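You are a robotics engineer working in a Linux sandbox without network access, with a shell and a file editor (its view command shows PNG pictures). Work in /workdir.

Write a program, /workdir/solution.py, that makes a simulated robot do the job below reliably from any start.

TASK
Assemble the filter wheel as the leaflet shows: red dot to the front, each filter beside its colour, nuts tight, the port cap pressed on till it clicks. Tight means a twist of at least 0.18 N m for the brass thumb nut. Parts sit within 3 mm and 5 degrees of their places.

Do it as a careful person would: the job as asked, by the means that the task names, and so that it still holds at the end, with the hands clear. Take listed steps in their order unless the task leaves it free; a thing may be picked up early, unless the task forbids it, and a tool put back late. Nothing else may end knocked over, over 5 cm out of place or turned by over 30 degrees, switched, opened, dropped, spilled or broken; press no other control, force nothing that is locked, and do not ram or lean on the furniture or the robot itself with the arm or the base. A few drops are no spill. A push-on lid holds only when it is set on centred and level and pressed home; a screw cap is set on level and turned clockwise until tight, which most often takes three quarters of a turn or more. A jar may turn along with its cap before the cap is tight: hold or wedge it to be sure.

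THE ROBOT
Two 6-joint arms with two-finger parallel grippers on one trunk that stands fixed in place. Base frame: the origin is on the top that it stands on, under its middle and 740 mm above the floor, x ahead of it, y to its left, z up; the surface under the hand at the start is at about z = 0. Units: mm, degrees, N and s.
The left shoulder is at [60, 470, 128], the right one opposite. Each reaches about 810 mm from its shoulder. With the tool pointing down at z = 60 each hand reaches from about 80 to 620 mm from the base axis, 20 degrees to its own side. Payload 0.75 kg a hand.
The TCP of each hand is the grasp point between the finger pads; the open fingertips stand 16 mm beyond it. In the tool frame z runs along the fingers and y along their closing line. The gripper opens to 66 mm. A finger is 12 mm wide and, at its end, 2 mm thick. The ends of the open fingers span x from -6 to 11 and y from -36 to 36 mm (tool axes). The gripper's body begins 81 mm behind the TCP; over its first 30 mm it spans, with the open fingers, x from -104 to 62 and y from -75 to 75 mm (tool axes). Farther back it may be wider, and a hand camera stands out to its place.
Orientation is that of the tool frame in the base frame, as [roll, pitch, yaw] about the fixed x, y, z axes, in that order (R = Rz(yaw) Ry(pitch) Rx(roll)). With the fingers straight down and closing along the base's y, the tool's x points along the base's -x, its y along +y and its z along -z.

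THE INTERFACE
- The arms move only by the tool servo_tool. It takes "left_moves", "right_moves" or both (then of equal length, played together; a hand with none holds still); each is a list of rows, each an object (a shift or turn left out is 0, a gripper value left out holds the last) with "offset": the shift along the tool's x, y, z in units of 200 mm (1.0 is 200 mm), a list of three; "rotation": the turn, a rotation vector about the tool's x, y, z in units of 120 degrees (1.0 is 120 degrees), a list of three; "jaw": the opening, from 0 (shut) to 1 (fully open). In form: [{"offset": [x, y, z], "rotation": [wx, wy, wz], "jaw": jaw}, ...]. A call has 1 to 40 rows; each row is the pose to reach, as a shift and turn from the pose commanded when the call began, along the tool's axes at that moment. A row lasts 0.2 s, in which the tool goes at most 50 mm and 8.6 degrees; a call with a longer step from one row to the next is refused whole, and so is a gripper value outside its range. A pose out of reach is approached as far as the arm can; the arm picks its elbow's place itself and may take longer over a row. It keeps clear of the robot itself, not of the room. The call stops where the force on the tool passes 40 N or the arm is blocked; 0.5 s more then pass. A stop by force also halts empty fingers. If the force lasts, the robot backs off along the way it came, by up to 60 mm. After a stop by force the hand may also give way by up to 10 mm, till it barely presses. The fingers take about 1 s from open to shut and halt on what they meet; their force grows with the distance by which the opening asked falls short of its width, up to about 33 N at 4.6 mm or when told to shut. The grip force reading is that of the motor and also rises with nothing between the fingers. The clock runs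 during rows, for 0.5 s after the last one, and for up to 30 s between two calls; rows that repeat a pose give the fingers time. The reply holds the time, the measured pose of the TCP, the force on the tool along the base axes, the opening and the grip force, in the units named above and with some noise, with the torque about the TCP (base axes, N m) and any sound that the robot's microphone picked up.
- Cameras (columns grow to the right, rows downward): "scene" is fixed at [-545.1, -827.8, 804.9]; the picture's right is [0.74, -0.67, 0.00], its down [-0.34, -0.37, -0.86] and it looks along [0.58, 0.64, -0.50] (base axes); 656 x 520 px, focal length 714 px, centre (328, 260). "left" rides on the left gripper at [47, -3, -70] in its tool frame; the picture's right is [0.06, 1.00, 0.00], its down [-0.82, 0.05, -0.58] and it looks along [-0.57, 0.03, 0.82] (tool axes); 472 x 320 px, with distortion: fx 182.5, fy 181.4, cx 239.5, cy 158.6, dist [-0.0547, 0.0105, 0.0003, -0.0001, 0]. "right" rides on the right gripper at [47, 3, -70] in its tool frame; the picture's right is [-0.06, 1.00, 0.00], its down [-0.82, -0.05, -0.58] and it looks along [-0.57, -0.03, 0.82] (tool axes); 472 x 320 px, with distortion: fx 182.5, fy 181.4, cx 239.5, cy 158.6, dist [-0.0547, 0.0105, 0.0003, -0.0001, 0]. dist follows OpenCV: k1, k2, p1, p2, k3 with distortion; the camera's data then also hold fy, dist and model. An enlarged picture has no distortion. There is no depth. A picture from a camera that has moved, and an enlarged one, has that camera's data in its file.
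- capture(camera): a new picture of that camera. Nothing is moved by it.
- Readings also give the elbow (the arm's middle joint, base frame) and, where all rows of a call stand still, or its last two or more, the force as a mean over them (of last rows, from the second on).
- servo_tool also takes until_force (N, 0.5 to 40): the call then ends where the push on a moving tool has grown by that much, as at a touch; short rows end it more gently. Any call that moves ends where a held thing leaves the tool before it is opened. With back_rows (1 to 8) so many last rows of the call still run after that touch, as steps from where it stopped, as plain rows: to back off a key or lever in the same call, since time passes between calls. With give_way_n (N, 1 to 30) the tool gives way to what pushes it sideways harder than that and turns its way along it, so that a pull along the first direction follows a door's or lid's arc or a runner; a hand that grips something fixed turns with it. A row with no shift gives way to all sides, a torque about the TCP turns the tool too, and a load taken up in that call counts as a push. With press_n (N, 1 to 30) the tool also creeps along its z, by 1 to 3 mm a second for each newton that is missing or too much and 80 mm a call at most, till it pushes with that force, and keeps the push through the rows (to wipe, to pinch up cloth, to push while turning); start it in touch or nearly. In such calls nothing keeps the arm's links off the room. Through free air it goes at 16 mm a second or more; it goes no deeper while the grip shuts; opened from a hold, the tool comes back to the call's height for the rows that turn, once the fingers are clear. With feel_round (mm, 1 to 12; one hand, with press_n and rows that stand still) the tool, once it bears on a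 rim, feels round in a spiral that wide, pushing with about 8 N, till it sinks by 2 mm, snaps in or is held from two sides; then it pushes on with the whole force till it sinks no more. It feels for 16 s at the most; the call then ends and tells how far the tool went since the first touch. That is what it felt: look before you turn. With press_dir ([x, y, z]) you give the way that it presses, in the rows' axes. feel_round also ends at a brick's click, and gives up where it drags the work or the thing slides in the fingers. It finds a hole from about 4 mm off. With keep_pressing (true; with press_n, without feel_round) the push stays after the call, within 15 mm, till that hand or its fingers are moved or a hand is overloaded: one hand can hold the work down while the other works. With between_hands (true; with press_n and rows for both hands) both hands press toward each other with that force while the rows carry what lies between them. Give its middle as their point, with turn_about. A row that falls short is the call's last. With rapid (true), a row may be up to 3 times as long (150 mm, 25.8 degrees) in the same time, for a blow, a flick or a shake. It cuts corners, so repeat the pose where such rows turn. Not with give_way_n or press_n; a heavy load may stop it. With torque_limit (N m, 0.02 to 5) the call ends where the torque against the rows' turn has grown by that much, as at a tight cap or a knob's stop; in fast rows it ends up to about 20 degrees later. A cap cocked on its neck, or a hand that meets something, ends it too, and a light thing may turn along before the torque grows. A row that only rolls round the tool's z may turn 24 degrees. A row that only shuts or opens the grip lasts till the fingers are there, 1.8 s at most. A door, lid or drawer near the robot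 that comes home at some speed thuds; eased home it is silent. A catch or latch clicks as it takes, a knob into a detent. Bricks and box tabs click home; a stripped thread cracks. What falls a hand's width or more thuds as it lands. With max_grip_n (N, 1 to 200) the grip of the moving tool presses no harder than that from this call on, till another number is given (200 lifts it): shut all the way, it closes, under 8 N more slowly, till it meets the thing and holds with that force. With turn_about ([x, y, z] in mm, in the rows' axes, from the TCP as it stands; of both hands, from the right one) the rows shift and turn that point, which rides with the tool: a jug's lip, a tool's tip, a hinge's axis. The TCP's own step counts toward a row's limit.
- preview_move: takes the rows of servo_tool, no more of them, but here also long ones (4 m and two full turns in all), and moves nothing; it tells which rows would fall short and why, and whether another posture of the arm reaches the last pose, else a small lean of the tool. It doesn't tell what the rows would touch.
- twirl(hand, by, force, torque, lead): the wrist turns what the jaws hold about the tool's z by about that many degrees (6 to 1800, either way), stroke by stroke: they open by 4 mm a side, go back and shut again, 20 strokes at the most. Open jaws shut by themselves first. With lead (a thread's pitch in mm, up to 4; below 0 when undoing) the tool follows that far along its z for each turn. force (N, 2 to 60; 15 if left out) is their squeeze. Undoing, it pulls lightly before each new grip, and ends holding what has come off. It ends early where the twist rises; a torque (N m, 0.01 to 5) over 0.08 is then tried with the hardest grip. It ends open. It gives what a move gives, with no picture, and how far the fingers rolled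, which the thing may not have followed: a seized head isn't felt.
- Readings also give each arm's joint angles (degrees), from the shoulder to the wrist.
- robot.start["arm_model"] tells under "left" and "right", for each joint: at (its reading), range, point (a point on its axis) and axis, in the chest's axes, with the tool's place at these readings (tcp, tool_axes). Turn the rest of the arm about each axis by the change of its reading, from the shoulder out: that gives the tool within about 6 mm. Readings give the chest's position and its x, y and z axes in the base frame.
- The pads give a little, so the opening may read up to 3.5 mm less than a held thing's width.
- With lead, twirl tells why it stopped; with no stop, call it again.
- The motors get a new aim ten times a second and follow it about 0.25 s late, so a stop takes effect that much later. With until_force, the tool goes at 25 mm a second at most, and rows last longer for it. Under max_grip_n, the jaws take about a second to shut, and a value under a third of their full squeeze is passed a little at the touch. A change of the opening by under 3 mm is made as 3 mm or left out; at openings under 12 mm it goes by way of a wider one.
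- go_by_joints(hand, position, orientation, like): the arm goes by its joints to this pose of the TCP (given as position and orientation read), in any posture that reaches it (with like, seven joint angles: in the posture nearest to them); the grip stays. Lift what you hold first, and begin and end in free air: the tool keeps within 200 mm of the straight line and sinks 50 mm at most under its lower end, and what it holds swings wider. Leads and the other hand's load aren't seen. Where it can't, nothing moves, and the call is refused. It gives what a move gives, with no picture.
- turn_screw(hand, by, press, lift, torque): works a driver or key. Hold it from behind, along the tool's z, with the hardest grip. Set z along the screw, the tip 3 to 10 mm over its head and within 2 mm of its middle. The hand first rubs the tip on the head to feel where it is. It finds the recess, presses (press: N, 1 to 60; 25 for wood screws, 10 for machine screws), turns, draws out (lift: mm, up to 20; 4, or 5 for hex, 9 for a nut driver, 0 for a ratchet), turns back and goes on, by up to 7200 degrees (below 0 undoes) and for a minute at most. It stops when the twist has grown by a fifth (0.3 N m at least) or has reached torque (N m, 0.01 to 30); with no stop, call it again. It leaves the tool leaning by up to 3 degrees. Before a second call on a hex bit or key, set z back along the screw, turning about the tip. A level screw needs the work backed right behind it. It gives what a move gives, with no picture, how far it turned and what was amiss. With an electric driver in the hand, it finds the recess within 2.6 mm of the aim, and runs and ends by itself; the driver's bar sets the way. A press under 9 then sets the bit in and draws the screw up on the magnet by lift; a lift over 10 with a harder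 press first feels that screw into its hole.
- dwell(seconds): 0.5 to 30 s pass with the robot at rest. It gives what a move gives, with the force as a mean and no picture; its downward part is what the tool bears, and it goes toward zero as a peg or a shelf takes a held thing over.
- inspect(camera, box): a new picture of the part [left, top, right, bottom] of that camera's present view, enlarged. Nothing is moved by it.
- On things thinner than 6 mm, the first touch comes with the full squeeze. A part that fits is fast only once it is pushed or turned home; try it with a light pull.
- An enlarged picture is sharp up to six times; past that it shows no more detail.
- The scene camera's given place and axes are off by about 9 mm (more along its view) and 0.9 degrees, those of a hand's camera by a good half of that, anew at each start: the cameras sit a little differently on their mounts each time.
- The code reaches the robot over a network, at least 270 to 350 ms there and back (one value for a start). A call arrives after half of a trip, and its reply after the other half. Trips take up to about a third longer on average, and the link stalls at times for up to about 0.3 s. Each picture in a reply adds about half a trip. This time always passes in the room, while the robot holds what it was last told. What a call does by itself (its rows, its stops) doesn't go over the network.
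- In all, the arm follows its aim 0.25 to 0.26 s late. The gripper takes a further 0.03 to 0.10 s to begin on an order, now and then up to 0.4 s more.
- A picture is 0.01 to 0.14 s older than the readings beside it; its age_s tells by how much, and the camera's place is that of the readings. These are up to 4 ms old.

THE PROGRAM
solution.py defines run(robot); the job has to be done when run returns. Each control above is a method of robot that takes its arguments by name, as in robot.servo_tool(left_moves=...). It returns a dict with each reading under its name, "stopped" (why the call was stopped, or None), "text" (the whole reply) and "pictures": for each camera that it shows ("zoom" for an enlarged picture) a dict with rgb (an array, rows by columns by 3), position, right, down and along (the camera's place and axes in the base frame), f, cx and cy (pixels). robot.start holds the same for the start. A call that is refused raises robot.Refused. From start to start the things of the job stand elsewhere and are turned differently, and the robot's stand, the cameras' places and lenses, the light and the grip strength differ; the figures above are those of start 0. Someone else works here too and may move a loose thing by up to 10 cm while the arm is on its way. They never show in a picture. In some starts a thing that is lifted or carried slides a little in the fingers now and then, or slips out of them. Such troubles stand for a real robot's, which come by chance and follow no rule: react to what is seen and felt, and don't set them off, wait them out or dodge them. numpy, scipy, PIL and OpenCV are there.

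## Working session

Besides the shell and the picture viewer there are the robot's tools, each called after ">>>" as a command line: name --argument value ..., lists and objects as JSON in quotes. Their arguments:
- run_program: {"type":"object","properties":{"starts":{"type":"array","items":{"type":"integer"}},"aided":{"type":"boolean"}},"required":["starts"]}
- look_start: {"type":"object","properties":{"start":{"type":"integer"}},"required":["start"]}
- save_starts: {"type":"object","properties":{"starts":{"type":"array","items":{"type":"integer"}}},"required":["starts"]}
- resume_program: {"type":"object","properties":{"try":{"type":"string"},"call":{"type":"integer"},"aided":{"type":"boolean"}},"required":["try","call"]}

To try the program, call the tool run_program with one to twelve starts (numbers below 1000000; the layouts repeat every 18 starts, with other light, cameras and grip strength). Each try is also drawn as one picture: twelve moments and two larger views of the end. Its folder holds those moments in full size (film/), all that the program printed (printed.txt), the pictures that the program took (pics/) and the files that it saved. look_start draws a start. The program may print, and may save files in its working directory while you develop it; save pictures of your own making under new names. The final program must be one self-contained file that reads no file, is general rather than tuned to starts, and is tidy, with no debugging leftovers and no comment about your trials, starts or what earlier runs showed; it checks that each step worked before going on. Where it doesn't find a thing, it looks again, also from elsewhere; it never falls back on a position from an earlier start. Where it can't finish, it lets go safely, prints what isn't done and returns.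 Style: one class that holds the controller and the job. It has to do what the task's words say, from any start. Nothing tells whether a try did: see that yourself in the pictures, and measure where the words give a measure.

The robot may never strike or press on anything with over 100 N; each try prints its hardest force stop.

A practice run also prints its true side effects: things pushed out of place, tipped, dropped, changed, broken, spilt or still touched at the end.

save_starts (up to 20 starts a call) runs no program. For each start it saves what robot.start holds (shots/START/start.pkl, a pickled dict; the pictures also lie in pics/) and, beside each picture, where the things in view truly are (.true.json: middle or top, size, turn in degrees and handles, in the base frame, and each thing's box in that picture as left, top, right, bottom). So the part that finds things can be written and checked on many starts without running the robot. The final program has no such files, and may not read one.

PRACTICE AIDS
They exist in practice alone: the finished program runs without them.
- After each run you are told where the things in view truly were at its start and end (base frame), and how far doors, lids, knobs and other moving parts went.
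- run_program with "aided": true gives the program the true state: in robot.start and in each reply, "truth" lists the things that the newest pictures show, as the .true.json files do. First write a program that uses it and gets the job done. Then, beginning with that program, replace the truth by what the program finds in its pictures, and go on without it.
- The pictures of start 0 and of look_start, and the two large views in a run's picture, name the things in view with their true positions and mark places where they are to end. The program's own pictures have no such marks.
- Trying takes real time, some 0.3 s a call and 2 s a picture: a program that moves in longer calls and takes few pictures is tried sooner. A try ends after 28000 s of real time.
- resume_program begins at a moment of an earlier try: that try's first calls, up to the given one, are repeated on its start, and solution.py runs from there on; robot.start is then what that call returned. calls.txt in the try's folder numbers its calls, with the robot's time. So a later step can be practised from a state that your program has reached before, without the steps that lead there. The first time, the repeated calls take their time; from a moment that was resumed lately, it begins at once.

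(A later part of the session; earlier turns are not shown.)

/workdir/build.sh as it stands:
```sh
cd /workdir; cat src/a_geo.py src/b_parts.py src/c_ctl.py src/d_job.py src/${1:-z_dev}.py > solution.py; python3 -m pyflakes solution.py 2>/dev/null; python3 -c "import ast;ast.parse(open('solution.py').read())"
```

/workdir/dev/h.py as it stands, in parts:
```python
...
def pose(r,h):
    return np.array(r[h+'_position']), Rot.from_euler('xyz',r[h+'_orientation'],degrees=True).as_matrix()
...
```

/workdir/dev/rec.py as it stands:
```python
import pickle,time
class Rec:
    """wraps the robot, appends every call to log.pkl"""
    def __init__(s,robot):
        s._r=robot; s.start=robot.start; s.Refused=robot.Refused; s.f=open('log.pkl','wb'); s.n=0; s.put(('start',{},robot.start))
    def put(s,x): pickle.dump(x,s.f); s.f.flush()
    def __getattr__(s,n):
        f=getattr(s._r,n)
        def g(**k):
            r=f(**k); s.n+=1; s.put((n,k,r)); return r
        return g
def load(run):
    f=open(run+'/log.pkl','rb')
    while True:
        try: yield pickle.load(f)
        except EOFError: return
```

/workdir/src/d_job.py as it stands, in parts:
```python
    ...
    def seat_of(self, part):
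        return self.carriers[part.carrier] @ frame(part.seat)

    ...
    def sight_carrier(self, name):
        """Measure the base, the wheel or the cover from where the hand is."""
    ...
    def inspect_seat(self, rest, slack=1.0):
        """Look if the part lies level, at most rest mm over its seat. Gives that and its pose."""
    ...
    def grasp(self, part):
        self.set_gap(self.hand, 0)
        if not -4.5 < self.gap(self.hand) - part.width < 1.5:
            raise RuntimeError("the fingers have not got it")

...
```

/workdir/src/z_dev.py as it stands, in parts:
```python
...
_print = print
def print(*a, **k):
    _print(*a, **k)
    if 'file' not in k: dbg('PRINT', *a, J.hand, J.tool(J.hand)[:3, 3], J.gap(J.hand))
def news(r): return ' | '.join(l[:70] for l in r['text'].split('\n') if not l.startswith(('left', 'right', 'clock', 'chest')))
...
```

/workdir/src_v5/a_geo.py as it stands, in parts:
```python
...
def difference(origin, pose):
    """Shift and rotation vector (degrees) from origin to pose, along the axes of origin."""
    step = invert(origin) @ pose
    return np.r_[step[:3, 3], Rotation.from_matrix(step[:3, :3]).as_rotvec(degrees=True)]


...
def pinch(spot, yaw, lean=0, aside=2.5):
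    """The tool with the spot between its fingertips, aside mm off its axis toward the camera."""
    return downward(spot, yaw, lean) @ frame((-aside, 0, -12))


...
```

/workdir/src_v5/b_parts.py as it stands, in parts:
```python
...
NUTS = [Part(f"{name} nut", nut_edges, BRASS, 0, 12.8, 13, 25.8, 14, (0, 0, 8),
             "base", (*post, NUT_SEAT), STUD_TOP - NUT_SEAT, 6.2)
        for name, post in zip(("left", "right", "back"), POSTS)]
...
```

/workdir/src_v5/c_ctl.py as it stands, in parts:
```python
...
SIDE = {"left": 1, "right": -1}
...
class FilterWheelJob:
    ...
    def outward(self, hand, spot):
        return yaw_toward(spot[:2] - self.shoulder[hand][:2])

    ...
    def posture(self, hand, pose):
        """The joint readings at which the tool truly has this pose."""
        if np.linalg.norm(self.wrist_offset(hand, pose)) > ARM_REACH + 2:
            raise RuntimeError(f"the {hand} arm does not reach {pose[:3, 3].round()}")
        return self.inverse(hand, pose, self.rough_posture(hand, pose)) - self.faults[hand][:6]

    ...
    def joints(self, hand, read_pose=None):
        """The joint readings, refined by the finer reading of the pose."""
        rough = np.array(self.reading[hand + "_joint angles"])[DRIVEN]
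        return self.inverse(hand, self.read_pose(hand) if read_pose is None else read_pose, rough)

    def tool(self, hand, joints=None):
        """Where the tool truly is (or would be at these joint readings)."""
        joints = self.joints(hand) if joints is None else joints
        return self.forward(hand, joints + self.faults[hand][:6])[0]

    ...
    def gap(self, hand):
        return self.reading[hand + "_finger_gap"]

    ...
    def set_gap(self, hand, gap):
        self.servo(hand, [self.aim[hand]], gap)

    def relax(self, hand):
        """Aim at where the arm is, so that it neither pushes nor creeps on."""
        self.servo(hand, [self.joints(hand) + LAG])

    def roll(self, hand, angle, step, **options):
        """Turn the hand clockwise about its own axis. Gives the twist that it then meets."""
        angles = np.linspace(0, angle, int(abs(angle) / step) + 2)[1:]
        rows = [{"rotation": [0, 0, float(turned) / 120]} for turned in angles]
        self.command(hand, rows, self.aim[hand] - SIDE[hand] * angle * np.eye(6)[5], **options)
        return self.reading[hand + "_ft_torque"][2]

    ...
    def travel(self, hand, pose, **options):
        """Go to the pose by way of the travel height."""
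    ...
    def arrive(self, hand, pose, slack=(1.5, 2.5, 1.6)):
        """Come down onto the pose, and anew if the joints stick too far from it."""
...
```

>>> run_program --starts '[420,415,418,422,423,424,427,429,430,432,434,437]'

```text
start 420: the program ran to its end; ended at 1825 s after 1047 calls; force stops 0; side effects: none; picture: runs/045_start420/film.png
truly, at the start (base frame, mm): thrust bush middle [318.0, -403.0, 5.0], turned 160.0 degrees; pocket wheel middle [290.0, -253.0, 11.0], turned -165.0 degrees; red filter cell middle [446.0, -291.0, 8.0], turned -171.0 degrees; orange filter cell middle [87.0, -238.0, 8.0], turned -10.0 degrees; yellow filter cell middle [400.0, -288.0, 8.0], turned -179.0 degrees; green filter cell middle [271.0, -395.0, 8.0], turned 148.0 degrees; teal filter cell middle [87.0, -161.0, 8.0], turned 173.0 degrees; blue filter cell middle [442.0, -104.0, 8.0], turned 37.0 degrees; purple filter cell middle [432.0, -28.0, 8.0], turned 21.0 degrees; grey filter cell middle [171.0, -137.0, 8.0], turned -96.0 degrees; clear wheel cover middle [167.0, 178.0, 13.0], turned -105.0 degrees; brass thumb nut middle [415.0, 72.0, 7.0], turned 13.0 degrees; brass thumb nut middle [363.0, 154.0, 7.0], turned -117.0 degrees; brass thumb nut middle [349.0, 269.0, 7.0], turned -104.0 degrees; port cap middle [447.0, 173.0, 6.0], turned -63.0 degrees; mirror head middle [396.0, 405.0, 23.0], turned -90.0 degrees
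truly, at the end (base frame, mm): pocket wheel middle [305.0, -25.0, 47.0], turned -90.0 degrees; red filter cell middle [264.0, -25.0, 46.0], turned -142.0 degrees; orange filter cell middle [276.0, -55.0, 46.0], turned -56.0 degrees; yellow filter cell middle [305.0, -67.0, 46.0], turned 91.0 degrees; green filter cell middle [335.0, -54.0, 46.0], turned 100.0 degrees; teal filter cell middle [347.0, -25.0, 46.0], turned 74.0 degrees; blue filter cell middle [335.0, 4.0, 46.0], turned 172.0 degrees; purple filter cell middle [305.0, 17.0, 46.0], turned 3.0 degrees; grey filter cell middle [276.0, 5.0, 46.0], turned -106.0 degrees; clear wheel cover middle [308.0, -26.0, 75.0], turned -90.0 degrees; brass thumb nut middle [243.0, -87.0, 73.0], turned -171.0 degrees; brass thumb nut middle [243.0, 37.0, 73.0], turned 165.0 degrees; brass thumb nut middle [373.0, -25.0, 73.0], turned -77.0 degrees; port cap middle [264.0, -26.0, 75.0], turned -18.0 degrees; beam splitter head middle [310.0, 325.0, 21.0], turned -90.0 degrees; screen clip middle [225.0, 320.0, 13.0], turned -90.0 degrees
fitting the yellow cell: the fingers have not got it
fitting the right nut: it has slipped out of the fingers
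The filter wheel is assembled.

start 415: the program ran to its end; ended at 1766 s after 997 calls; force stops 0; side effects: none; picture: runs/045_start415/film.png
truly, at the start (base frame, mm): thrust bush middle [466.0, 34.0, 5.0], turned -103.0 degrees; pocket wheel middle [248.0, -110.0, 11.0], turned 132.0 degrees; red filter cell middle [389.0, -86.0, 8.0], turned -80.0 degrees; orange filter cell middle [467.0, -166.0, 8.0], turned 99.0 degrees; yellow filter cell middle [131.0, -249.0, 8.0], turned 106.0 degrees; green filter cell middle [361.0, 170.0, 8.0], turned 172.0 degrees; teal filter cell middle [383.0, -192.0, 8.0], turned -151.0 degrees; blue filter cell middle [370.0, -266.0, 8.0], turned 175.0 degrees; purple filter cell middle [436.0, 169.0, 8.0], turned -116.0 degrees; grey filter cell middle [456.0, -237.0, 8.0], turned -118.0 degrees; clear wheel cover middle [138.0, 221.0, 13.0], turned 37.0 degrees; brass thumb nut middle [350.0, 283.0, 7.0], turned -98.0 degrees; brass thumb nut middle [390.0, 224.0, 7.0], turned -119.0 degrees; brass thumb nut middle [299.0, 269.0, 7.0], turned -89.0 degrees; port cap middle [356.0, 346.0, 6.0], turned -115.0 degrees; filter wheel leaflet middle [602.0, 64.0, 133.0], turned -91.0 degrees
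truly, at the end (base frame, mm): pocket wheel middle [305.0, 75.0, 47.0], turned -89.0 degrees; red filter cell middle [263.0, 74.0, 46.0], turned -10.0 degrees; orange filter cell middle [276.0, 44.0, 46.0], turned -33.0 degrees; yellow filter cell middle [306.0, 33.0, 46.0], turned 58.0 degrees; green filter cell middle [335.0, 46.0, 46.0], turned 113.0 degrees; blue filter cell middle [334.0, 105.0, 46.0], turned -117.0 degrees; purple filter cell middle [304.0, 117.0, 46.0], turned 86.0 degrees; grey filter cell middle [275.0, 104.0, 46.0], turned -2.0 degrees; clear wheel cover middle [307.0, 75.0, 75.0], turned -90.0 degrees; brass thumb nut middle [243.0, 13.0, 73.0], turned 140.0 degrees; brass thumb nut middle [243.0, 137.0, 73.0], turned -115.0 degrees; port cap middle [263.0, 75.0, 75.0], turned -94.0 degrees; beam splitter head middle [310.0, 425.0, 21.0], turned -90.0 degrees; screen clip middle [225.0, 420.0, 13.0], turned -90.0 degrees; diode laser head middle [224.0, 505.0, 21.0], turned -90.0 degrees; beam splitter head middle [310.0, 505.0, 21.0], turned -90.0 degrees
fitting the wheel: the fingers have not got it
fitting the wheel: it has slipped out of the fingers
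The filter wheel is assembled.

start 418: the program ran to its end; ended at 2133 s after 1177 calls; force stops 0; side effects: none; picture: runs/045_start418/film.png
truly, at the start (base frame, mm): thrust bush middle [400.0, -164.0, 5.0], turned 132.0 degrees; pocket wheel middle [225.0, -92.0, 11.0], turned -43.0 degrees; red filter cell middle [442.0, -47.0, 8.0], turned 81.0 degrees; orange filter cell middle [339.0, -368.0, 8.0], turned 153.0 degrees; yellow filter cell middle [121.0, -221.0, 8.0], turned -130.0 degrees; green filter cell middle [355.0, -42.0, 8.0], turned 26.0 degrees; teal filter cell middle [369.0, -264.0, 8.0], turned 15.0 degrees; blue filter cell middle [201.0, -248.0, 8.0], turned -100.0 degrees; purple filter cell middle [169.0, 29.0, 8.0], turned 88.0 degrees; grey filter cell middle [371.0, 166.0, 8.0], turned 161.0 degrees; clear wheel cover middle [235.0, 269.0, 13.0], turned -93.0 degrees; brass thumb nut middle [425.0, 166.0, 7.0], turned -38.0 degrees; brass thumb nut middle [358.0, 293.0, 7.0], turned -61.0 degrees; brass thumb nut middle [454.0, 348.0, 7.0], turned -116.0 degrees; port cap middle [370.0, 360.0, 6.0], turned -59.0 degrees; filter wheel leaflet middle [599.0, 75.0, 133.0], turned -90.0 degrees
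truly, at the end (base frame, mm): pocket wheel middle [305.0, 75.0, 47.0], turned -90.0 degrees; red filter cell middle [263.0, 75.0, 46.0], turned 35.0 degrees; orange filter cell middle [275.0, 45.0, 46.0], turned 133.0 degrees; yellow filter cell middle [305.0, 33.0, 46.0], turned -127.0 degrees; green filter cell middle [334.0, 45.0, 46.0], turned -4.0 degrees; teal filter cell middle [347.0, 74.0, 46.0], turned 22.0 degrees; blue filter cell middle [335.0, 104.0, 46.0], turned -170.0 degrees; purple filter cell middle [305.0, 116.0, 46.0], turned 131.0 degrees; grey filter cell middle [276.0, 104.0, 46.0], turned 141.0 degrees; clear wheel cover middle [308.0, 74.0, 75.0], turned -90.0 degrees; brass thumb nut middle [243.0, 13.0, 73.0], turned 1.0 degrees; brass thumb nut middle [243.0, 137.0, 73.0], turned -167.0 degrees; brass thumb nut middle [373.0, 75.0, 73.0], turned -137.0 degrees; port cap middle [264.0, 74.0, 75.0], turned -139.0 degrees; beam splitter head middle [310.0, 425.0, 21.0], turned -90.0 degrees; screen clip middle [225.0, 420.0, 13.0], turned -90.0 degrees
fitting the left nut: it does not come tight
The filter wheel is assembled.

start 422: the program ran to its end; ended at 2558 s after 1433 calls; force stops 0; side effects: none; picture: runs/045_start422/film.png
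truly, at the start (base frame, mm): thrust bush middle [312.0, -246.0, 5.0], turned -178.0 degrees; pocket wheel middle [152.0, -81.0, 11.0], turned 95.0 degrees; red filter cell middle [101.0, 123.0, 8.0], turned 108.0 degrees; orange filter cell middle [301.0, -155.0, 8.0], turned 50.0 degrees; yellow filter cell middle [551.0, -188.0, 8.0], turned -151.0 degrees; green filter cell middle [311.0, -64.0, 8.0], turned 36.0 degrees; teal filter cell middle [486.0, -177.0, 8.0], turned -111.0 degrees; blue filter cell middle [207.0, -201.0, 8.0], turned -179.0 degrees; purple filter cell middle [131.0, -242.0, 8.0], turned -100.0 degrees; grey filter cell middle [391.0, -103.0, 8.0], turned -136.0 degrees; clear wheel cover middle [163.0, 265.0, 13.0], turned 51.0 degrees; brass thumb nut middle [423.0, 149.0, 7.0], turned 49.0 degrees; brass thumb nut middle [348.0, 317.0, 7.0], turned -63.0 degrees; brass thumb nut middle [340.0, 255.0, 7.0], turned -126.0 degrees; port cap middle [441.0, 333.0, 6.0], turned -122.0 degrees; filter wheel leaflet middle [599.0, 75.0, 133.0], turned -90.0 degrees
truly, at the end (base frame, mm): pocket wheel middle [305.0, 75.0, 47.0], turned -89.0 degrees; red filter cell middle [263.0, 75.0, 46.0], turned 177.0 degrees; orange filter cell middle [276.0, 46.0, 46.0], turned 22.0 degrees; yellow filter cell middle [306.0, 34.0, 46.0], turned -173.0 degrees; green filter cell middle [335.0, 46.0, 46.0], turned -123.0 degrees; teal filter cell middle [347.0, 76.0, 46.0], turned -152.0 degrees; blue filter cell middle [335.0, 105.0, 46.0], turned -59.0 degrees; purple filter cell middle [304.0, 117.0, 46.0], turned 4.0 degrees; grey filter cell middle [275.0, 105.0, 46.0], turned -175.0 degrees; clear wheel cover middle [307.0, 75.0, 75.0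], turned -90.0 degrees; brass thumb nut middle [243.0, 13.0, 73.0], turned 106.0 degrees; brass thumb nut middle [243.0, 137.0, 73.0], turned -20.0 degrees; brass thumb nut middle [373.0, 75.0, 73.0], turned 26.0 degrees; port cap middle [263.0, 75.0, 75.0], turned 173.0 degrees; beam splitter head middle [310.0, 425.0, 21.0], turned -90.0 degrees; screen clip middle [225.0, 420.0, 13.0], turned -90.0 degrees
fitting the purple cell: it has slipped out of the fingers
fitting the back nut: it has slipped out of the fingers
fitting the back nut: the fingers have not got it
fitting the back nut: the fingers have not got it
The filter wheel is assembled.

start 423: the program ran to its end; ended at 1744 s after 979 calls; force stops 0; side effects: none; picture: runs/045_start423/film.png
truly, at the start (base frame, mm): thrust bush middle [127.0, -57.0, 5.0], turned 62.0 degrees; pocket wheel middle [219.0, -314.0, 11.0], turned -51.0 degrees; red filter cell middle [188.0, -190.0, 8.0], turned -37.0 degrees; orange filter cell middle [366.0, -328.0, 8.0], turned 137.0 degrees; yellow filter cell middle [557.0, -403.0, 8.0], turned 86.0 degrees; green filter cell middle [483.0, -381.0, 8.0], turned -5.0 degrees; teal filter cell middle [429.0, -150.0, 8.0], turned 40.0 degrees; blue filter cell middle [180.0, -464.0, 8.0], turned 171.0 degrees; purple filter cell middle [433.0, -271.0, 8.0], turned 179.0 degrees; grey filter cell middle [435.0, 4.0, 8.0], turned 150.0 degrees; clear wheel cover middle [226.0, 64.0, 13.0], turned 175.0 degrees; brass thumb nut middle [340.0, -17.0, 7.0], turned 138.0 degrees; brass thumb nut middle [378.0, 46.0, 7.0], turned -77.0 degrees; brass thumb nut middle [354.0, 148.0, 7.0], turned -71.0 degrees; port cap middle [418.0,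 130.0, 6.0], turned -103.0 degrees; interferometer leaflet middle [599.0, 530.0, 133.0], turned -90.0 degrees
truly, at the end (base frame, mm): pocket wheel middle [305.0, -125.0, 47.0], turned -90.0 degrees; red filter cell middle [263.0, -125.0, 46.0], turned -47.0 degrees; orange filter cell middle [275.0, -155.0, 46.0], turned 157.0 degrees; yellow filter cell middle [305.0, -167.0, 46.0], turned 176.0 degrees; green filter cell middle [335.0, -155.0, 46.0], turned 105.0 degrees; teal filter cell middle [347.0, -126.0, 46.0], turned -28.0 degrees; blue filter cell middle [335.0, -96.0, 46.0], turned -67.0 degrees; purple filter cell middle [305.0, -84.0, 46.0], turned -162.0 degrees; grey filter cell middle [275.0, -96.0, 46.0], turned -28.0 degrees; clear wheel cover middle [306.0, -126.0, 75.0], turned -90.0 degrees; brass thumb nut middle [373.0, -125.0, 73.0], turned 88.0 degrees; brass thumb nut middle [243.0, -63.0, 73.0], turned -179.0 degrees; brass thumb nut middle [243.0, -187.0, 73.0], turned -143.0 degrees; port cap middle [262.0, -126.0, 75.0], turned -171.0 degrees; diode laser head middle [224.0, 305.0, 21.0], turned -90.0 degrees; beam splitter head middle [310.0, 305.0, 21.0], turned -90.0 degrees
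The filter wheel is assembled.

start 424: the program ran to its end; ended at 1764 s after 1012 calls; force stops 0; side effects: none; picture: runs/045_start424/film.png
truly, at the start (base frame, mm): thrust bush middle [102.0, -183.0, 5.0], turned 29.0 degrees; pocket wheel middle [233.0, -99.0, 11.0], turned 144.0 degrees; red filter cell middle [469.0, -314.0, 8.0], turned -102.0 degrees; orange filter cell middle [534.0, -190.0, 8.0], turned -27.0 degrees; yellow filter cell middle [460.0, -195.0, 8.0], turned -95.0 degrees; green filter cell middle [398.0, -160.0, 8.0], turned 27.0 degrees; teal filter cell middle [144.0, -258.0, 8.0], turned 16.0 degrees; blue filter cell middle [284.0, -222.0, 8.0], turned 14.0 degrees; purple filter cell middle [342.0, -233.0, 8.0], turned 75.0 degrees; grey filter cell middle [427.0, 49.0, 8.0], turned -75.0 degrees; clear wheel cover middle [243.0, 289.0, 13.0], turned -171.0 degrees; brass thumb nut middle [464.0, 114.0, 7.0], turned -113.0 degrees; brass thumb nut middle [366.0, 263.0, 7.0], turned -91.0 degrees; brass thumb nut middle [457.0, 360.0, 7.0], turned -89.0 degrees; port cap middle [440.0, 223.0, 6.0], turned -114.0 degrees; filter wheel leaflet middle [601.0, 77.0, 133.0], turned -90.0 degrees
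truly, at the end (base frame, mm): pocket wheel middle [305.0, 75.0, 47.0], turned -89.0 degrees; red filter cell middle [263.0, 74.0, 46.0], turned -20.0 degrees; orange filter cell middle [276.0, 45.0, 46.0], turned 143.0 degrees; yellow filter cell middle [305.0, 33.0, 46.0], turned -5.0 degrees; green filter cell middle [335.0, 46.0, 46.0], turned -16.0 degrees; teal filter cell middle [346.0, 76.0, 46.0], turned -169.0 degrees; blue filter cell middle [334.0, 105.0, 46.0], turned -40.0 degrees; purple filter cell middle [304.0, 117.0, 46.0], turned 167.0 degrees; grey filter cell middle [274.0, 104.0, 46.0], turned -136.0 degrees; clear wheel cover middle [307.0, 76.0, 75.0], turned -90.0 degrees; brass thumb nut middle [243.0, 13.0, 73.0], turned -121.0 degrees; brass thumb nut middle [243.0, 137.0, 73.0], turned -159.0 degrees; brass thumb nut middle [373.0, 75.0, 73.0], turned -96.0 degrees; port cap middle [263.0, 76.0, 75.0], turned -106.0 degrees; beam splitter head middle [310.0, 425.0, 21.0], turned -90.0 degrees; screen clip middle [225.0, 420.0, 13.0], turned -90.0 degrees
The filter wheel is assembled.

start 427: the program ran to its end; ended at 1638 s after 935 calls; force stops 0; side effects: none; picture: runs/045_start427/film.png
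truly, at the start (base frame, mm): thrust bush middle [451.0, -287.0, 5.0], turned 159.0 degrees; pocket wheel middle [241.0, -302.0, 11.0], turned -120.0 degrees; red filter cell middle [392.0, -445.0, 8.0], turned 102.0 degrees; orange filter cell middle [380.0, -306.0, 8.0], turned 43.0 degrees; yellow filter cell middle [410.0, -82.0, 8.0], turned -158.0 degrees; green filter cell middle [297.0, -498.0, 8.0], turned -4.0 degrees; teal filter cell middle [483.0, -342.0, 8.0], turned 168.0 degrees; blue filter cell middle [424.0, -221.0, 8.0], turned 156.0 degrees; purple filter cell middle [171.0, -113.0, 8.0], turned -49.0 degrees; grey filter cell middle [372.0, 77.0, 8.0], turned 103.0 degrees; clear wheel cover middle [205.0, 83.0, 13.0], turned 81.0 degrees; brass thumb nut middle [351.0, 4.0, 7.0], turned -28.0 degrees; brass thumb nut middle [350.0, 126.0, 7.0], turned -77.0 degrees; brass thumb nut middle [404.0, 144.0, 7.0], turned -109.0 degrees; port cap middle [424.0, 3.0, 6.0], turned 82.0 degrees; beam splitter head middle [310.0, 225.0, 21.0], turned -90.0 degrees
truly, at the end (base frame, mm): pocket wheel middle [305.0, -125.0, 47.0], turned -91.0 degrees; red filter cell middle [263.0, -125.0, 46.0], turned -140.0 degrees; orange filter cell middle [275.0, -154.0, 46.0], turned 48.0 degrees; yellow filter cell middle [305.0, -167.0, 46.0], turned -149.0 degrees; green filter cell middle [334.0, -155.0, 46.0], turned 86.0 degrees; teal filter cell middle [347.0, -126.0, 46.0], turned 46.0 degrees; blue filter cell middle [335.0, -96.0, 46.0], turned -93.0 degrees; purple filter cell middle [306.0, -83.0, 46.0], turned -99.0 degrees; grey filter cell middle [275.0, -95.0, 46.0], turned 80.0 degrees; clear wheel cover middle [306.0, -124.0, 75.0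], turned -90.0 degrees; brass thumb nut middle [373.0, -125.0, 73.0], turned -38.0 degrees; brass thumb nut middle [243.0, -63.0, 73.0], turned -63.0 degrees; brass thumb nut middle [243.0, -187.0, 73.0], turned -154.0 degrees; port cap middle [262.0, -124.0, 75.0], turned 91.0 degrees; diode laser head middle [224.0, 305.0, 21.0], turned -90.0 degrees; beam splitter head middle [310.0, 305.0, 21.0], turned -90.0 degrees
The filter wheel is assembled.

start 429: the program ran to its end; ended at 1637 s after 907 calls; force stops 0; side effects: none; picture: runs/045_start429/film.png
truly, at the start (base frame, mm): thrust bush middle [342.0, -210.0, 5.0], turned -57.0 degrees; pocket wheel middle [149.0, -66.0, 11.0], turned 177.0 degrees; red filter cell middle [405.0, -169.0, 8.0], turned -105.0 degrees; orange filter cell middle [307.0, -313.0, 8.0], turned -143.0 degrees; yellow filter cell middle [533.0, -164.0, 8.0], turned 61.0 degrees; green filter cell middle [379.0, 219.0, 8.0], turned 30.0 degrees; teal filter cell middle [170.0, 46.0, 8.0], turned 122.0 degrees; blue filter cell middle [403.0, 7.0, 8.0], turned 110.0 degrees; purple filter cell middle [377.0, -314.0, 8.0], turned -31.0 degrees; grey filter cell middle [294.0, 199.0, 8.0], turned -125.0 degrees; clear wheel cover middle [142.0, 254.0, 13.0], turned 41.0 degrees; brass thumb nut middle [411.0, 133.0, 7.0], turned 63.0 degrees; brass thumb nut middle [344.0, 280.0, 7.0], turned -72.0 degrees; brass thumb nut middle [426.0, 369.0, 7.0], turned -67.0 degrees; port cap middle [462.0, 309.0, 6.0], turned -91.0 degrees; filter wheel leaflet middle [597.0, 95.0, 133.0], turned -91.0 degrees
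truly, at the end (base frame, mm): pocket wheel middle [305.0, 75.0, 47.0], turned -90.0 degrees; red filter cell middle [263.0, 75.0, 46.0], turned -42.0 degrees; orange filter cell middle [275.0, 45.0, 46.0], turned -167.0 degrees; yellow filter cell middle [305.0, 33.0, 46.0], turned 179.0 degrees; green filter cell middle [335.0, 46.0, 46.0], turned -110.0 degrees; teal filter cell middle [347.0, 75.0, 46.0], turned 22.0 degrees; blue filter cell middle [335.0, 105.0, 46.0], turned 59.0 degrees; purple filter cell middle [305.0, 117.0, 46.0], turned -26.0 degrees; grey filter cell middle [275.0, 105.0, 46.0], turned 125.0 degrees; clear wheel cover middle [308.0, 74.0, 75.0], turned -90.0 degrees; brass thumb nut middle [243.0, 13.0, 73.0], turned 154.0 degrees; brass thumb nut middle [243.0, 137.0, 73.0], turned -134.0 degrees; brass thumb nut middle [373.0, 75.0, 73.0], turned -70.0 degrees; port cap middle [264.0, 75.0, 75.0], turned -72.0 degrees; beam splitter head middle [310.0, 425.0, 21.0], turned -90.0 degrees; screen clip middle [225.0, 420.0, 13.0], turned -90.0 degrees
The filter wheel is assembled.

start 430: the program ran to its end; ended at 1748 s after 978 calls; force stops 0; side effects: none; picture: runs/045_start430/film.png
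truly, at the start (base frame, mm): thrust bush middle [289.0, -251.0, 5.0], turned 158.0 degrees; pocket wheel middle [261.0, -86.0, 11.0], turned 4.0 degrees; red filter cell middle [359.0, -86.0, 8.0], turned -158.0 degrees; orange filter cell middle [171.0, 41.0, 8.0], turned -101.0 degrees; yellow filter cell middle [466.0, -174.0, 8.0], turned -128.0 degrees; green filter cell middle [230.0, -203.0, 8.0], turned -97.0 degrees; teal filter cell middle [366.0, -303.0, 8.0], turned -123.0 degrees; blue filter cell middle [361.0, -143.0, 8.0], turned 94.0 degrees; purple filter cell middle [43.0, -95.0, 8.0], turned -173.0 degrees; grey filter cell middle [420.0, -117.0, 8.0], turned 116.0 degrees; clear wheel cover middle [238.0, 287.0, 13.0], turned -88.0 degrees; brass thumb nut middle [426.0, 211.0, 7.0], turned -43.0 degrees; brass thumb nut middle [359.0, 202.0, 7.0], turned -116.0 degrees; brass thumb nut middle [457.0, 358.0, 7.0], turned -18.0 degrees; port cap middle [393.0, 291.0, 6.0], turned -100.0 degrees; filter wheel leaflet middle [605.0, 103.0, 133.0], turned -90.0 degrees
truly, at the end (base frame, mm): pocket wheel middle [305.0, 75.0, 47.0], turned -90.0 degrees; red filter cell middle [263.0, 75.0, 46.0], turned 102.0 degrees; orange filter cell middle [275.0, 45.0, 46.0], turned -131.0 degrees; yellow filter cell middle [305.0, 33.0, 46.0], turned -69.0 degrees; green filter cell middle [334.0, 45.0, 46.0], turned -99.0 degrees; teal filter cell middle [347.0, 75.0, 46.0], turned -116.0 degrees; blue filter cell middle [335.0, 105.0, 46.0], turned 170.0 degrees; purple filter cell middle [305.0, 116.0, 46.0], turned -145.0 degrees; grey filter cell middle [276.0, 105.0, 46.0], turned 171.0 degrees; clear wheel cover middle [307.0, 75.0, 75.0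], turned -90.0 degrees; brass thumb nut middle [243.0, 137.0, 73.0], turned -93.0 degrees; brass thumb nut middle [373.0, 75.0, 73.0], turned -95.0 degrees; brass thumb nut middle [243.0, 13.0, 73.0], turned -22.0 degrees; port cap middle [263.0, 75.0, 75.0], turned 173.0 degrees; beam splitter head middle [310.0, 425.0, 21.0], turned -90.0 degrees; screen clip middle [225.0, 420.0, 13.0], turned -90.0 degrees
The filter wheel is assembled.

start 432: the program ran to its end; ended at 1719 s after 978 calls; force stops 0; side effects: none; picture: runs/045_start432/film.png
truly, at the start (base frame, mm): thrust bush middle [86.0, 71.0, 5.0], turned 100.0 degrees; pocket wheel middle [311.0, -110.0, 11.0], turned -8.0 degrees; red filter cell middle [448.0, 153.0, 8.0], turned -43.0 degrees; orange filter cell middle [153.0, 42.0, 8.0], turned -167.0 degrees; yellow filter cell middle [384.0, -358.0, 8.0], turned 164.0 degrees; green filter cell middle [427.0, -34.0, 8.0], turned 69.0 degrees; teal filter cell middle [175.0, -139.0, 8.0], turned 147.0 degrees; blue filter cell middle [454.0, -117.0, 8.0], turned -176.0 degrees; purple filter cell middle [452.0, 19.0, 8.0], turned 36.0 degrees; grey filter cell middle [117.0, -210.0, 8.0], turned 13.0 degrees; clear wheel cover middle [165.0, 233.0, 13.0], turned 154.0 degrees; brass thumb nut middle [400.0, 187.0, 7.0], turned -99.0 degrees; brass thumb nut middle [349.0, 239.0, 7.0], turned -92.0 degrees; brass thumb nut middle [317.0, 374.0, 7.0], turned -89.0 degrees; port cap middle [381.0, 314.0, 6.0], turned -68.0 degrees; beam splitter head middle [310.0, 425.0, 21.0], turned -90.0 degrees
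truly, at the end (base frame, mm): pocket wheel middle [305.0, 75.0, 47.0], turned -90.0 degrees; red filter cell middle [264.0, 74.0, 46.0], turned -34.0 degrees; orange filter cell middle [276.0, 45.0, 46.0], turned -47.0 degrees; yellow filter cell middle [305.0, 33.0, 46.0], turned -159.0 degrees; green filter cell middle [335.0, 45.0, 46.0], turned 0.0 degrees; teal filter cell middle [347.0, 75.0, 46.0], turned 48.0 degrees; blue filter cell middle [335.0, 104.0, 46.0], turned -87.0 degrees; purple filter cell middle [305.0, 116.0, 46.0], turned 126.0 degrees; grey filter cell middle [275.0, 104.0, 46.0], turned -21.0 degrees; clear wheel cover middle [307.0, 75.0, 75.0], turned -90.0 degrees; brass thumb nut middle [243.0, 137.0, 73.0], turned -27.0 degrees; brass thumb nut middle [373.0, 75.0, 73.0], turned -174.0 degrees; brass thumb nut middle [243.0, 13.0, 73.0], turned -119.0 degrees; port cap middle [263.0, 75.0, 75.0], turned -177.0 degrees; beam splitter head middle [310.0, 425.0, 21.0], turned -90.0 degrees; screen clip middle [225.0, 420.0, 13.0], turned -90.0 degrees
The filter wheel is assembled.

start 434: the program ran to its end; ended at 1687 s after 961 calls; force stops 0; side effects: none; picture: runs/045_start434/film.png
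truly, at the start (base frame, mm): thrust bush middle [458.0, -275.0, 5.0], turned 46.0 degrees; pocket wheel middle [168.0, -95.0, 11.0], turned -42.0 degrees; red filter cell middle [586.0, -174.0, 8.0], turned 51.0 degrees; orange filter cell middle [336.0, -162.0, 8.0], turned -132.0 degrees; yellow filter cell middle [269.0, -316.0, 8.0], turned 51.0 degrees; green filter cell middle [389.0, -314.0, 8.0], turned 2.0 degrees; teal filter cell middle [185.0, -226.0, 8.0], turned 89.0 degrees; blue filter cell middle [459.0, -218.0, 8.0], turned 18.0 degrees; purple filter cell middle [117.0, 30.0, 8.0], turned 126.0 degrees; grey filter cell middle [392.0, -209.0, 8.0], turned 66.0 degrees; clear wheel cover middle [191.0, 244.0, 13.0], turned 24.0 degrees; brass thumb nut middle [457.0, 58.0, 7.0], turned -56.0 degrees; brass thumb nut middle [456.0, 186.0, 7.0], turned -127.0 degrees; brass thumb nut middle [357.0, 218.0, 7.0], turned 89.0 degrees; port cap middle [379.0, 358.0, 6.0], turned -107.0 degrees; filter wheel leaflet middle [600.0, 107.0, 133.0], turned -89.0 degrees
truly, at the end (base frame, mm): pocket wheel middle [305.0, 75.0, 47.0], turned -91.0 degrees; red filter cell middle [263.0, 76.0, 46.0], turned -138.0 degrees; orange filter cell middle [275.0, 46.0, 46.0], turned -104.0 degrees; yellow filter cell middle [304.0, 33.0, 46.0], turned 151.0 degrees; green filter cell middle [334.0, 45.0, 46.0], turned 117.0 degrees; teal filter cell middle [347.0, 74.0, 46.0], turned 23.0 degrees; blue filter cell middle [335.0, 104.0, 46.0], turned 82.0 degrees; purple filter cell middle [306.0, 117.0, 46.0], turned 165.0 degrees; grey filter cell middle [275.0, 105.0, 46.0], turned 58.0 degrees; clear wheel cover middle [307.0, 74.0, 75.0], turned -90.0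 degrees; brass thumb nut middle [243.0, 13.0, 73.0], turned -60.0 degrees; brass thumb nut middle [243.0, 137.0, 73.0], turned -83.0 degrees; brass thumb nut middle [373.0, 75.0, 73.0], turned 128.0 degrees; port cap middle [263.0, 74.0, 75.0], turned 173.0 degrees; beam splitter head middle [310.0, 425.0, 21.0], turned -90.0 degrees; screen clip middle [225.0, 420.0, 13.0], turned -90.0 degrees
The filter wheel is assembled.

start 437: the program ran to its end; ended at 1858 s after 1067 calls; force stops 0; side effects: none; picture: runs/045_start437/film.png
truly, at the start (base frame, mm): thrust bush middle [548.0, -150.0, 5.0], turned 113.0 degrees; pocket wheel middle [252.0, -146.0, 11.0], turned -32.0 degrees; red filter cell middle [480.0, -329.0, 8.0], turned -50.0 degrees; orange filter cell middle [200.0, 23.0, 8.0], turned 14.0 degrees; yellow filter cell middle [371.0, -207.0, 8.0], turned 59.0 degrees; green filter cell middle [367.0, -94.0, 8.0], turned -138.0 degrees; teal filter cell middle [425.0, 115.0, 8.0], turned 99.0 degrees; blue filter cell middle [466.0, 47.0, 8.0], turned -99.0 degrees; purple filter cell middle [437.0, -255.0, 8.0], turned 14.0 degrees; grey filter cell middle [365.0, -259.0, 8.0], turned -89.0 degrees; clear wheel cover middle [98.0, 183.0, 13.0], turned 87.0 degrees; brass thumb nut middle [321.0, 241.0, 7.0], turned 177.0 degrees; brass thumb nut middle [410.0, 208.0, 7.0], turned -76.0 degrees; brass thumb nut middle [342.0, 359.0, 7.0], turned -61.0 degrees; port cap middle [430.0, 341.0, 6.0], turned -73.0 degrees; filter wheel leaflet middle [601.0, 122.0, 133.0], turned -90.0 degrees
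truly, at the end (base frame, mm): pocket wheel middle [305.0, 75.0, 47.0], turned -90.0 degrees; red filter cell middle [263.0, 74.0, 46.0], turned -48.0 degrees; orange filter cell middle [275.0, 45.0, 46.0], turned -8.0 degrees; yellow filter cell middle [305.0, 33.0, 46.0], turned 28.0 degrees; green filter cell middle [335.0, 45.0, 46.0], turned -116.0 degrees; teal filter cell middle [347.0, 75.0, 46.0], turned 160.0 degrees; blue filter cell middle [335.0, 105.0, 46.0], turned -11.0 degrees; purple filter cell middle [305.0, 117.0, 46.0], turned -133.0 degrees; grey filter cell middle [275.0, 104.0, 46.0], turned -170.0 degrees; clear wheel cover middle [307.0, 75.0, 75.0], turned -90.0 degrees; brass thumb nut middle [243.0, 13.0, 73.0], turned 84.0 degrees; brass thumb nut middle [243.0, 137.0, 73.0], turned -149.0 degrees; brass thumb nut middle [373.0, 75.0, 73.0], turned -54.0 degrees; port cap middle [263.0, 75.0, 75.0], turned -53.0 degrees; beam splitter head middle [310.0, 425.0, 21.0], turned -90.0 degrees; screen clip middle [225.0, 420.0, 13.0], turned -90.0 degrees
The filter wheel is assembled.
```

```bash
cd /workdir; cmp solution.py final_v6.py && echo final_v6; ls runs/045_start415/pics/*.png | sort -t/ -k4 -n | tail -9; cat /tmp/sheet.py | head -20; awk 'NR>540{printf "%s%s ", ($4=="servo_tool"?".":$1), ($4=="servo_tool"?"":substr($4,1,1))}' runs/045_start418/calls.txt | sed 's/\. /./g' | fold -w 200
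```

```text
final_v6
runs/045_start415/pics/949_zoom.png
runs/045_start415/pics/958_zoom.png
runs/045_start415/pics/1018_zoom.png
runs/045_start415/pics/1022_left.png
runs/045_start415/pics/1023_zoom.png
runs/045_start415/pics/1036_zoom.png
runs/045_start415/pics/1037_zoom.png
runs/045_start415/pics/1050_zoom.png
runs/045_start415/pics/1058_zoom.png
import sys,glob,cv2,numpy as np,os
run,lo,hi,out=sys.argv[1],int(sys.argv[2]),int(sys.argv[3]),sys.argv[4]
fs=sorted(glob.glob(run+'/pics/*.png'),key=lambda f:int(os.path.basename(f).split('_')[0]))
print([os.path.basename(f)[:-4] for f in fs][-14:], len(fs))
fs=[f for f in fs if lo<=int(os.path.basename(f).split('_')[0])<=hi]
ims=[]
for f in fs:
    im=cv2.resize(cv2.imread(f),(400,272)); cv2.putText(im,os.path.basename(f)[:-4],(4,20),0,.6,(0,0,255),2); ims.append(im)
while len(ims)%4: ims.append(ims[0]*0)
cv2.imwrite(out,np.vstack([np.hstack(ims[i:i+4]) for i in range(0,len(ims),4)]))
...544p ....549i 550i 551c ...555i ....560i ....565i ....570i ....575i ....580i ....585i ....590i 591p ...595i 596i 597c 598p ...602c 603c 604p .......612c 613i ..............628c 629p ..632c 633i 634
p ...........646i 647i ...........659i .........................................................................................................................................797i ...................
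...................................852i 853p ...857c 858i 859p .......867i 868i ..........879i .........................................................................................................
..................................1019i 1020p ..1023c 1024i 1025p ...........1037i 1038i .........1048i .....................................................................................1134i 1135p
 ..1138c 1139i 1140p ...........1152i 1153i ...........1165i ......1172i .....
```

```bash
cd /workdir && python3 /tmp/sheet.py runs/045_start415 949 1060 /tmp/s415.png
```

```text
['869_zoom', '934_zoom', '938_left', '939_zoom', '948_zoom', '949_zoom', '958_zoom', '1018_zoom', '1022_left', '1023_zoom', '1036_zoom', '1037_zoom', '1050_zoom', '1058_zoom'] 180
```

View /tmp/s415.png

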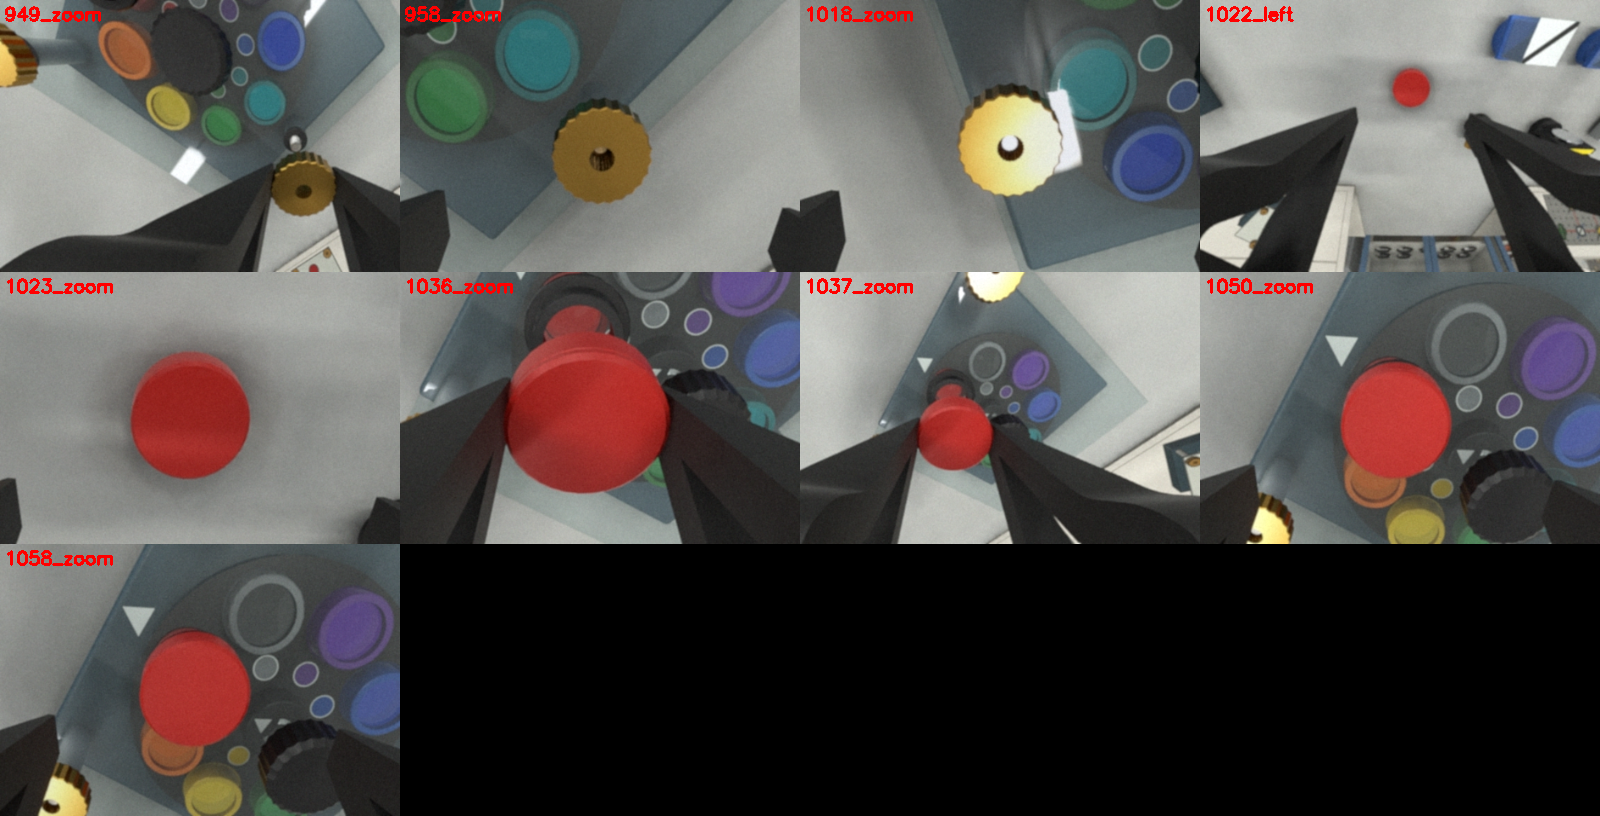

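```bash
cd /workdir && sh build.sh z_dev
```

```text
(no output)
```

>>> run_program --starts '[418]'

```text
start 418: the program ran to its end; ended at 1923 s after 1056 calls; force stops 0; side effects: none; picture: runs/046_start418/film.png
truly, at the start (base frame, mm): thrust bush middle [400.0, -164.0, 5.0], turned 132.0 degrees; pocket wheel middle [225.0, -92.0, 11.0], turned -43.0 degrees; red filter cell middle [442.0, -47.0, 8.0], turned 81.0 degrees; orange filter cell middle [339.0, -368.0, 8.0], turned 153.0 degrees; yellow filter cell middle [121.0, -221.0, 8.0], turned -130.0 degrees; green filter cell middle [355.0, -42.0, 8.0], turned 26.0 degrees; teal filter cell middle [369.0, -264.0, 8.0], turned 15.0 degrees; blue filter cell middle [201.0, -248.0, 8.0], turned -100.0 degrees; purple filter cell middle [169.0, 29.0, 8.0], turned 88.0 degrees; grey filter cell middle [371.0, 166.0, 8.0], turned 161.0 degrees; clear wheel cover middle [235.0, 269.0, 13.0], turned -93.0 degrees; brass thumb nut middle [425.0, 166.0, 7.0], turned -38.0 degrees; brass thumb nut middle [358.0, 293.0, 7.0], turned -61.0 degrees; brass thumb nut middle [454.0, 348.0, 7.0], turned -116.0 degrees; port cap middle [370.0, 360.0, 6.0], turned -59.0 degrees; filter wheel leaflet middle [599.0, 75.0, 133.0], turned -90.0 degrees
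truly, at the end (base frame, mm): pocket wheel middle [305.0, 75.0, 47.0], turned -91.0 degrees; red filter cell middle [263.0, 75.0, 46.0], turned 46.0 degrees; orange filter cell middle [275.0, 46.0, 46.0], turned -79.0 degrees; yellow filter cell middle [304.0, 33.0, 46.0], turned -129.0 degrees; green filter cell middle [334.0, 45.0, 46.0], turned -134.0 degrees; teal filter cell middle [347.0, 74.0, 46.0], turned -102.0 degrees; blue filter cell middle [335.0, 104.0, 46.0], turned -35.0 degrees; purple filter cell middle [305.0, 117.0, 46.0], turned 128.0 degrees; grey filter cell middle [276.0, 105.0, 46.0], turned 140.0 degrees; clear wheel cover middle [306.0, 76.0, 75.0], turned -90.0 degrees; brass thumb nut middle [243.0, 13.0, 73.0], turned 1.0 degrees; brass thumb nut middle [243.0, 137.0, 73.0], turned -36.0 degrees; brass thumb nut middle [373.0, 75.0, 73.0], turned -167.0 degrees; port cap middle [262.0, 76.0, 75.0], turned -147.0 degrees; beam splitter head middle [310.0, 425.0, 21.0], turned -90.0 degrees; screen clip middle [225.0, 420.0, 13.0], turned -90.0 degrees
The filter wheel is assembled.
15 cpu 69
```

```bash
cd /workdir && cp final_v6.py solution.py; d=$(ls -d runs/*_start418 | tail -1); echo $d; ls $d/state*; python3 - $d <<'E'
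import sys,re
on=False
for l in open(sys.argv[1]+'/dbg.txt'):
    if '====' in l: on='nut' in l; on and print('\n'+l.strip())
    if not on: continue
    m=re.search(r'roll (\d+) (\d+) (\S+) (\S+)',l)
    if m: print(f"{'L' if m.group(1)=='300' else ''}{m.group(2)}:{m.group(3)}",end=' ')
    elif 'picked' in l or 'PRINT' in l: print('\n'+l.strip())
E
```

```text
runs/046_start418
runs/046_start418/state_0.pkl
runs/046_start418/state_1015.pkl
runs/046_start418/state_147.pkl
runs/046_start418/state_183.pkl
runs/046_start418/state_190.pkl
runs/046_start418/state_241.pkl
runs/046_start418/state_283.pkl
runs/046_start418/state_313.pkl
runs/046_start418/state_349.pkl
runs/046_start418/state_405.pkl
runs/046_start418/state_464.pkl
runs/046_start418/state_494.pkl
runs/046_start418/state_521.pkl
runs/046_start418/state_528.pkl
runs/046_start418/state_531.pkl
runs/046_start418/state_533.pkl
runs/046_start418/state_536.pkl
runs/046_start418/state_538.pkl
runs/046_start418/state_541.pkl
runs/046_start418/state_543.pkl
runs/046_start418/state_546.pkl
runs/046_start418/state_548.pkl
runs/046_start418/state_551.pkl
runs/046_start418/state_553.pkl
runs/046_start418/state_556.pkl
runs/046_start418/state_558.pkl
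runs/046_start418/state_561.pkl
runs/046_start418/state_563.pkl
runs/046_start418/state_566.pkl
runs/046_start418/state_568.pkl
runs/046_start418/state_575.pkl
runs/046_start418/state_610.pkl
runs/046_start418/state_735.pkl
runs/046_start418/state_85.pkl
runs/046_start418/state_901.pkl

[610 t1024] ==== fitting the left nut

[626 t1049] picked left [353.7 296.6  20.7 -90.  180. ] 24.80 grip 22.90
L299:0.10 L299:0.09 L300:0.00 L299:0.03 L299:0.11 L299:0.06 L299:0.07 L83:-0.08 8:0.16 9:0.10 8:0.15 10:0.01 L2:-0.09 7:0.18 9:0.14 8:0.20 10:0.11 8:0.17 10:0.14 8:0.17 10:0.13 7:0.25 10:0.10 9:0.12 10:0.10 7:0.26 9:0.10 9:0.12 9:0.16 7:0.24 9:0.14 8:0.18 9:0.17 7:0.24 10:0.16 9:0.10 9:0.13 
[735 t1286] ==== fitting the right nut

[748 t1309] picked left [ 421.7  171.4   21.  -120.   180. ] 24.80 grip 22.90
L300:0.04 L299:0.07 L300:0.04 L299:0.04 L299:0.05 L299:0.07 L299:0.06 L107:-0.14 8:0.16 9:0.16 9:0.17 10:0.10 8:0.19 9:0.14 8:0.19 10:0.08 8:0.12 9:0.06 8:0.19 10:0.11 8:0.18 10:0.03 8:0.24 10:0.10 8:0.18 10:0.05 8:0.18 10:0.09 8:0.14 10:0.07 8:0.14 9:0.08 L2:-0.07 7:0.18 10:0.02 8:0.23 10:0.15 7:0.20 10:0.08 8:0.23 10:0.14 7:0.19 10:0.06 8:0.18 9:0.15 8:0.19 9:0.04 8:0.16 9:0.13 7:0.25 10:0.12 9:0.16 9:0.19 8:0.21 10:0.07 9:0.12 9:0.15 
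[901 t1617] ==== fitting the back nut

[913 t1636] picked left [451.2 355.1  19.5 -15.  180. ] 24.80 grip 22.70
L299:0.03 L300:0.04 L300:0.06 L299:0.03 L299:0.07 L300:0.06 L300:0.01 L116:-0.13 8:0.19 10:0.08 9:0.13 9:0.15 7:0.22 9:0.09 9:0.12 9:0.09 8:0.23 9:0.15 9:0.13 9:0.15 7:0.31 10:0.17 8:0.24 10:0.11 8:0.22 9:0.13 9:0.10 8:0.21 7:0.26 9:0.28 9:0.25 10:0.04 
```

```bash
cd /workdir && grep -h "picked" runs/0[2-4]*/dbg.txt /dev/null | wc -l; for f in runs/0[2-4]*/dbg.txt; do grep -m1 picked $f | awk '{print int($NF+0.5)}'; done | sort -n | uniq -c | tr '\n' ';'; python3 - <<'E'
d=open('src/z_dev.py').read()
d+='''
RESUME = ('/workdir/runs/046_start418', 735)
def EXPERIMENT():
    hand, part = 'left', NUTS[0]; J.part = part; seat = J.seat_of(part)[:3, 3]
    def yaw():
        return [t['yaw'] for t in J.robot.capture(camera='scene')['truth'] if 'thumb nut' in t['name'] and np.linalg.norm(np.array(t['centre'][:2]) - seat[:2]) < 15]
    J.travel(hand, pinch(seat + (0, 0, 60), J.outward(hand, seat)), gap=66); J.sight_carrier('base')
    J.fitted.remove(part); ok, pose = J.inspect_seat(0, 1.35); J.fitted.append(part)
    _print('start', yaw(), [t for t in J.robot.capture(camera=hand)['truth'] if 'thumb nut' in t['name']][:1])
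    def go(aside=1.0, dz=8.6):
        spot = np.array([*pose[:2, 3], J.seat_of(part)[2, 3] + dz])
        J.set_gap(hand, part.width + 10)
        start = pinch(spot, J.outward(hand, spot) + 60, aside=aside)
        J.roll(hand, SIDE[hand] * (J.joints(hand)[5] - J.posture(hand, start)[5]), 22)
        J.arrive(hand, start, (0.9, 1.4, 1.2)); J.relax(hand); J.grasp(part)
        return difference(start, J.tool(hand))[:3].round(1)
    for name, aside, dz, rolls in (('base', 1, 8.6, [(3, 3)] * 8), ('deep', 1, 6.5, [(3, 3)] * 8), ('high', 1, 12, [(3, 3)] * 8), ('mid', 3.4, 8.6, [(3, 3)] * 8), ('edge', -1.5, 8.6, [(3, 3)] * 8), ('fast', 1, 8.6, [(23, 24)] * 4)):
        for k in range(2):
            try:
                m = go(aside, dz)
                _print(name, m, [J.roll(hand, *r) for r in rolls], J.gap(hand), yaw())
            except RuntimeError as e: _print(name, e)
    go(); r = J.robot.twirl(hand=hand, by=60, force=60, torque=0.3); _print(news(r), yaw())
'''
open('src/z_nut.py','w').write(d)
E
sh build.sh z_nut; ls runs/045_start418/
```

```text
900
      1 20;      6 21;      3 22;      1 23;      1 24;      1 25;      2 26;      2 27;      1 29;      1 30;      1 31;      2 32;     25 33;      3 34;calls.txt
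film
film.png
pics
printed.txt
solution.py
```

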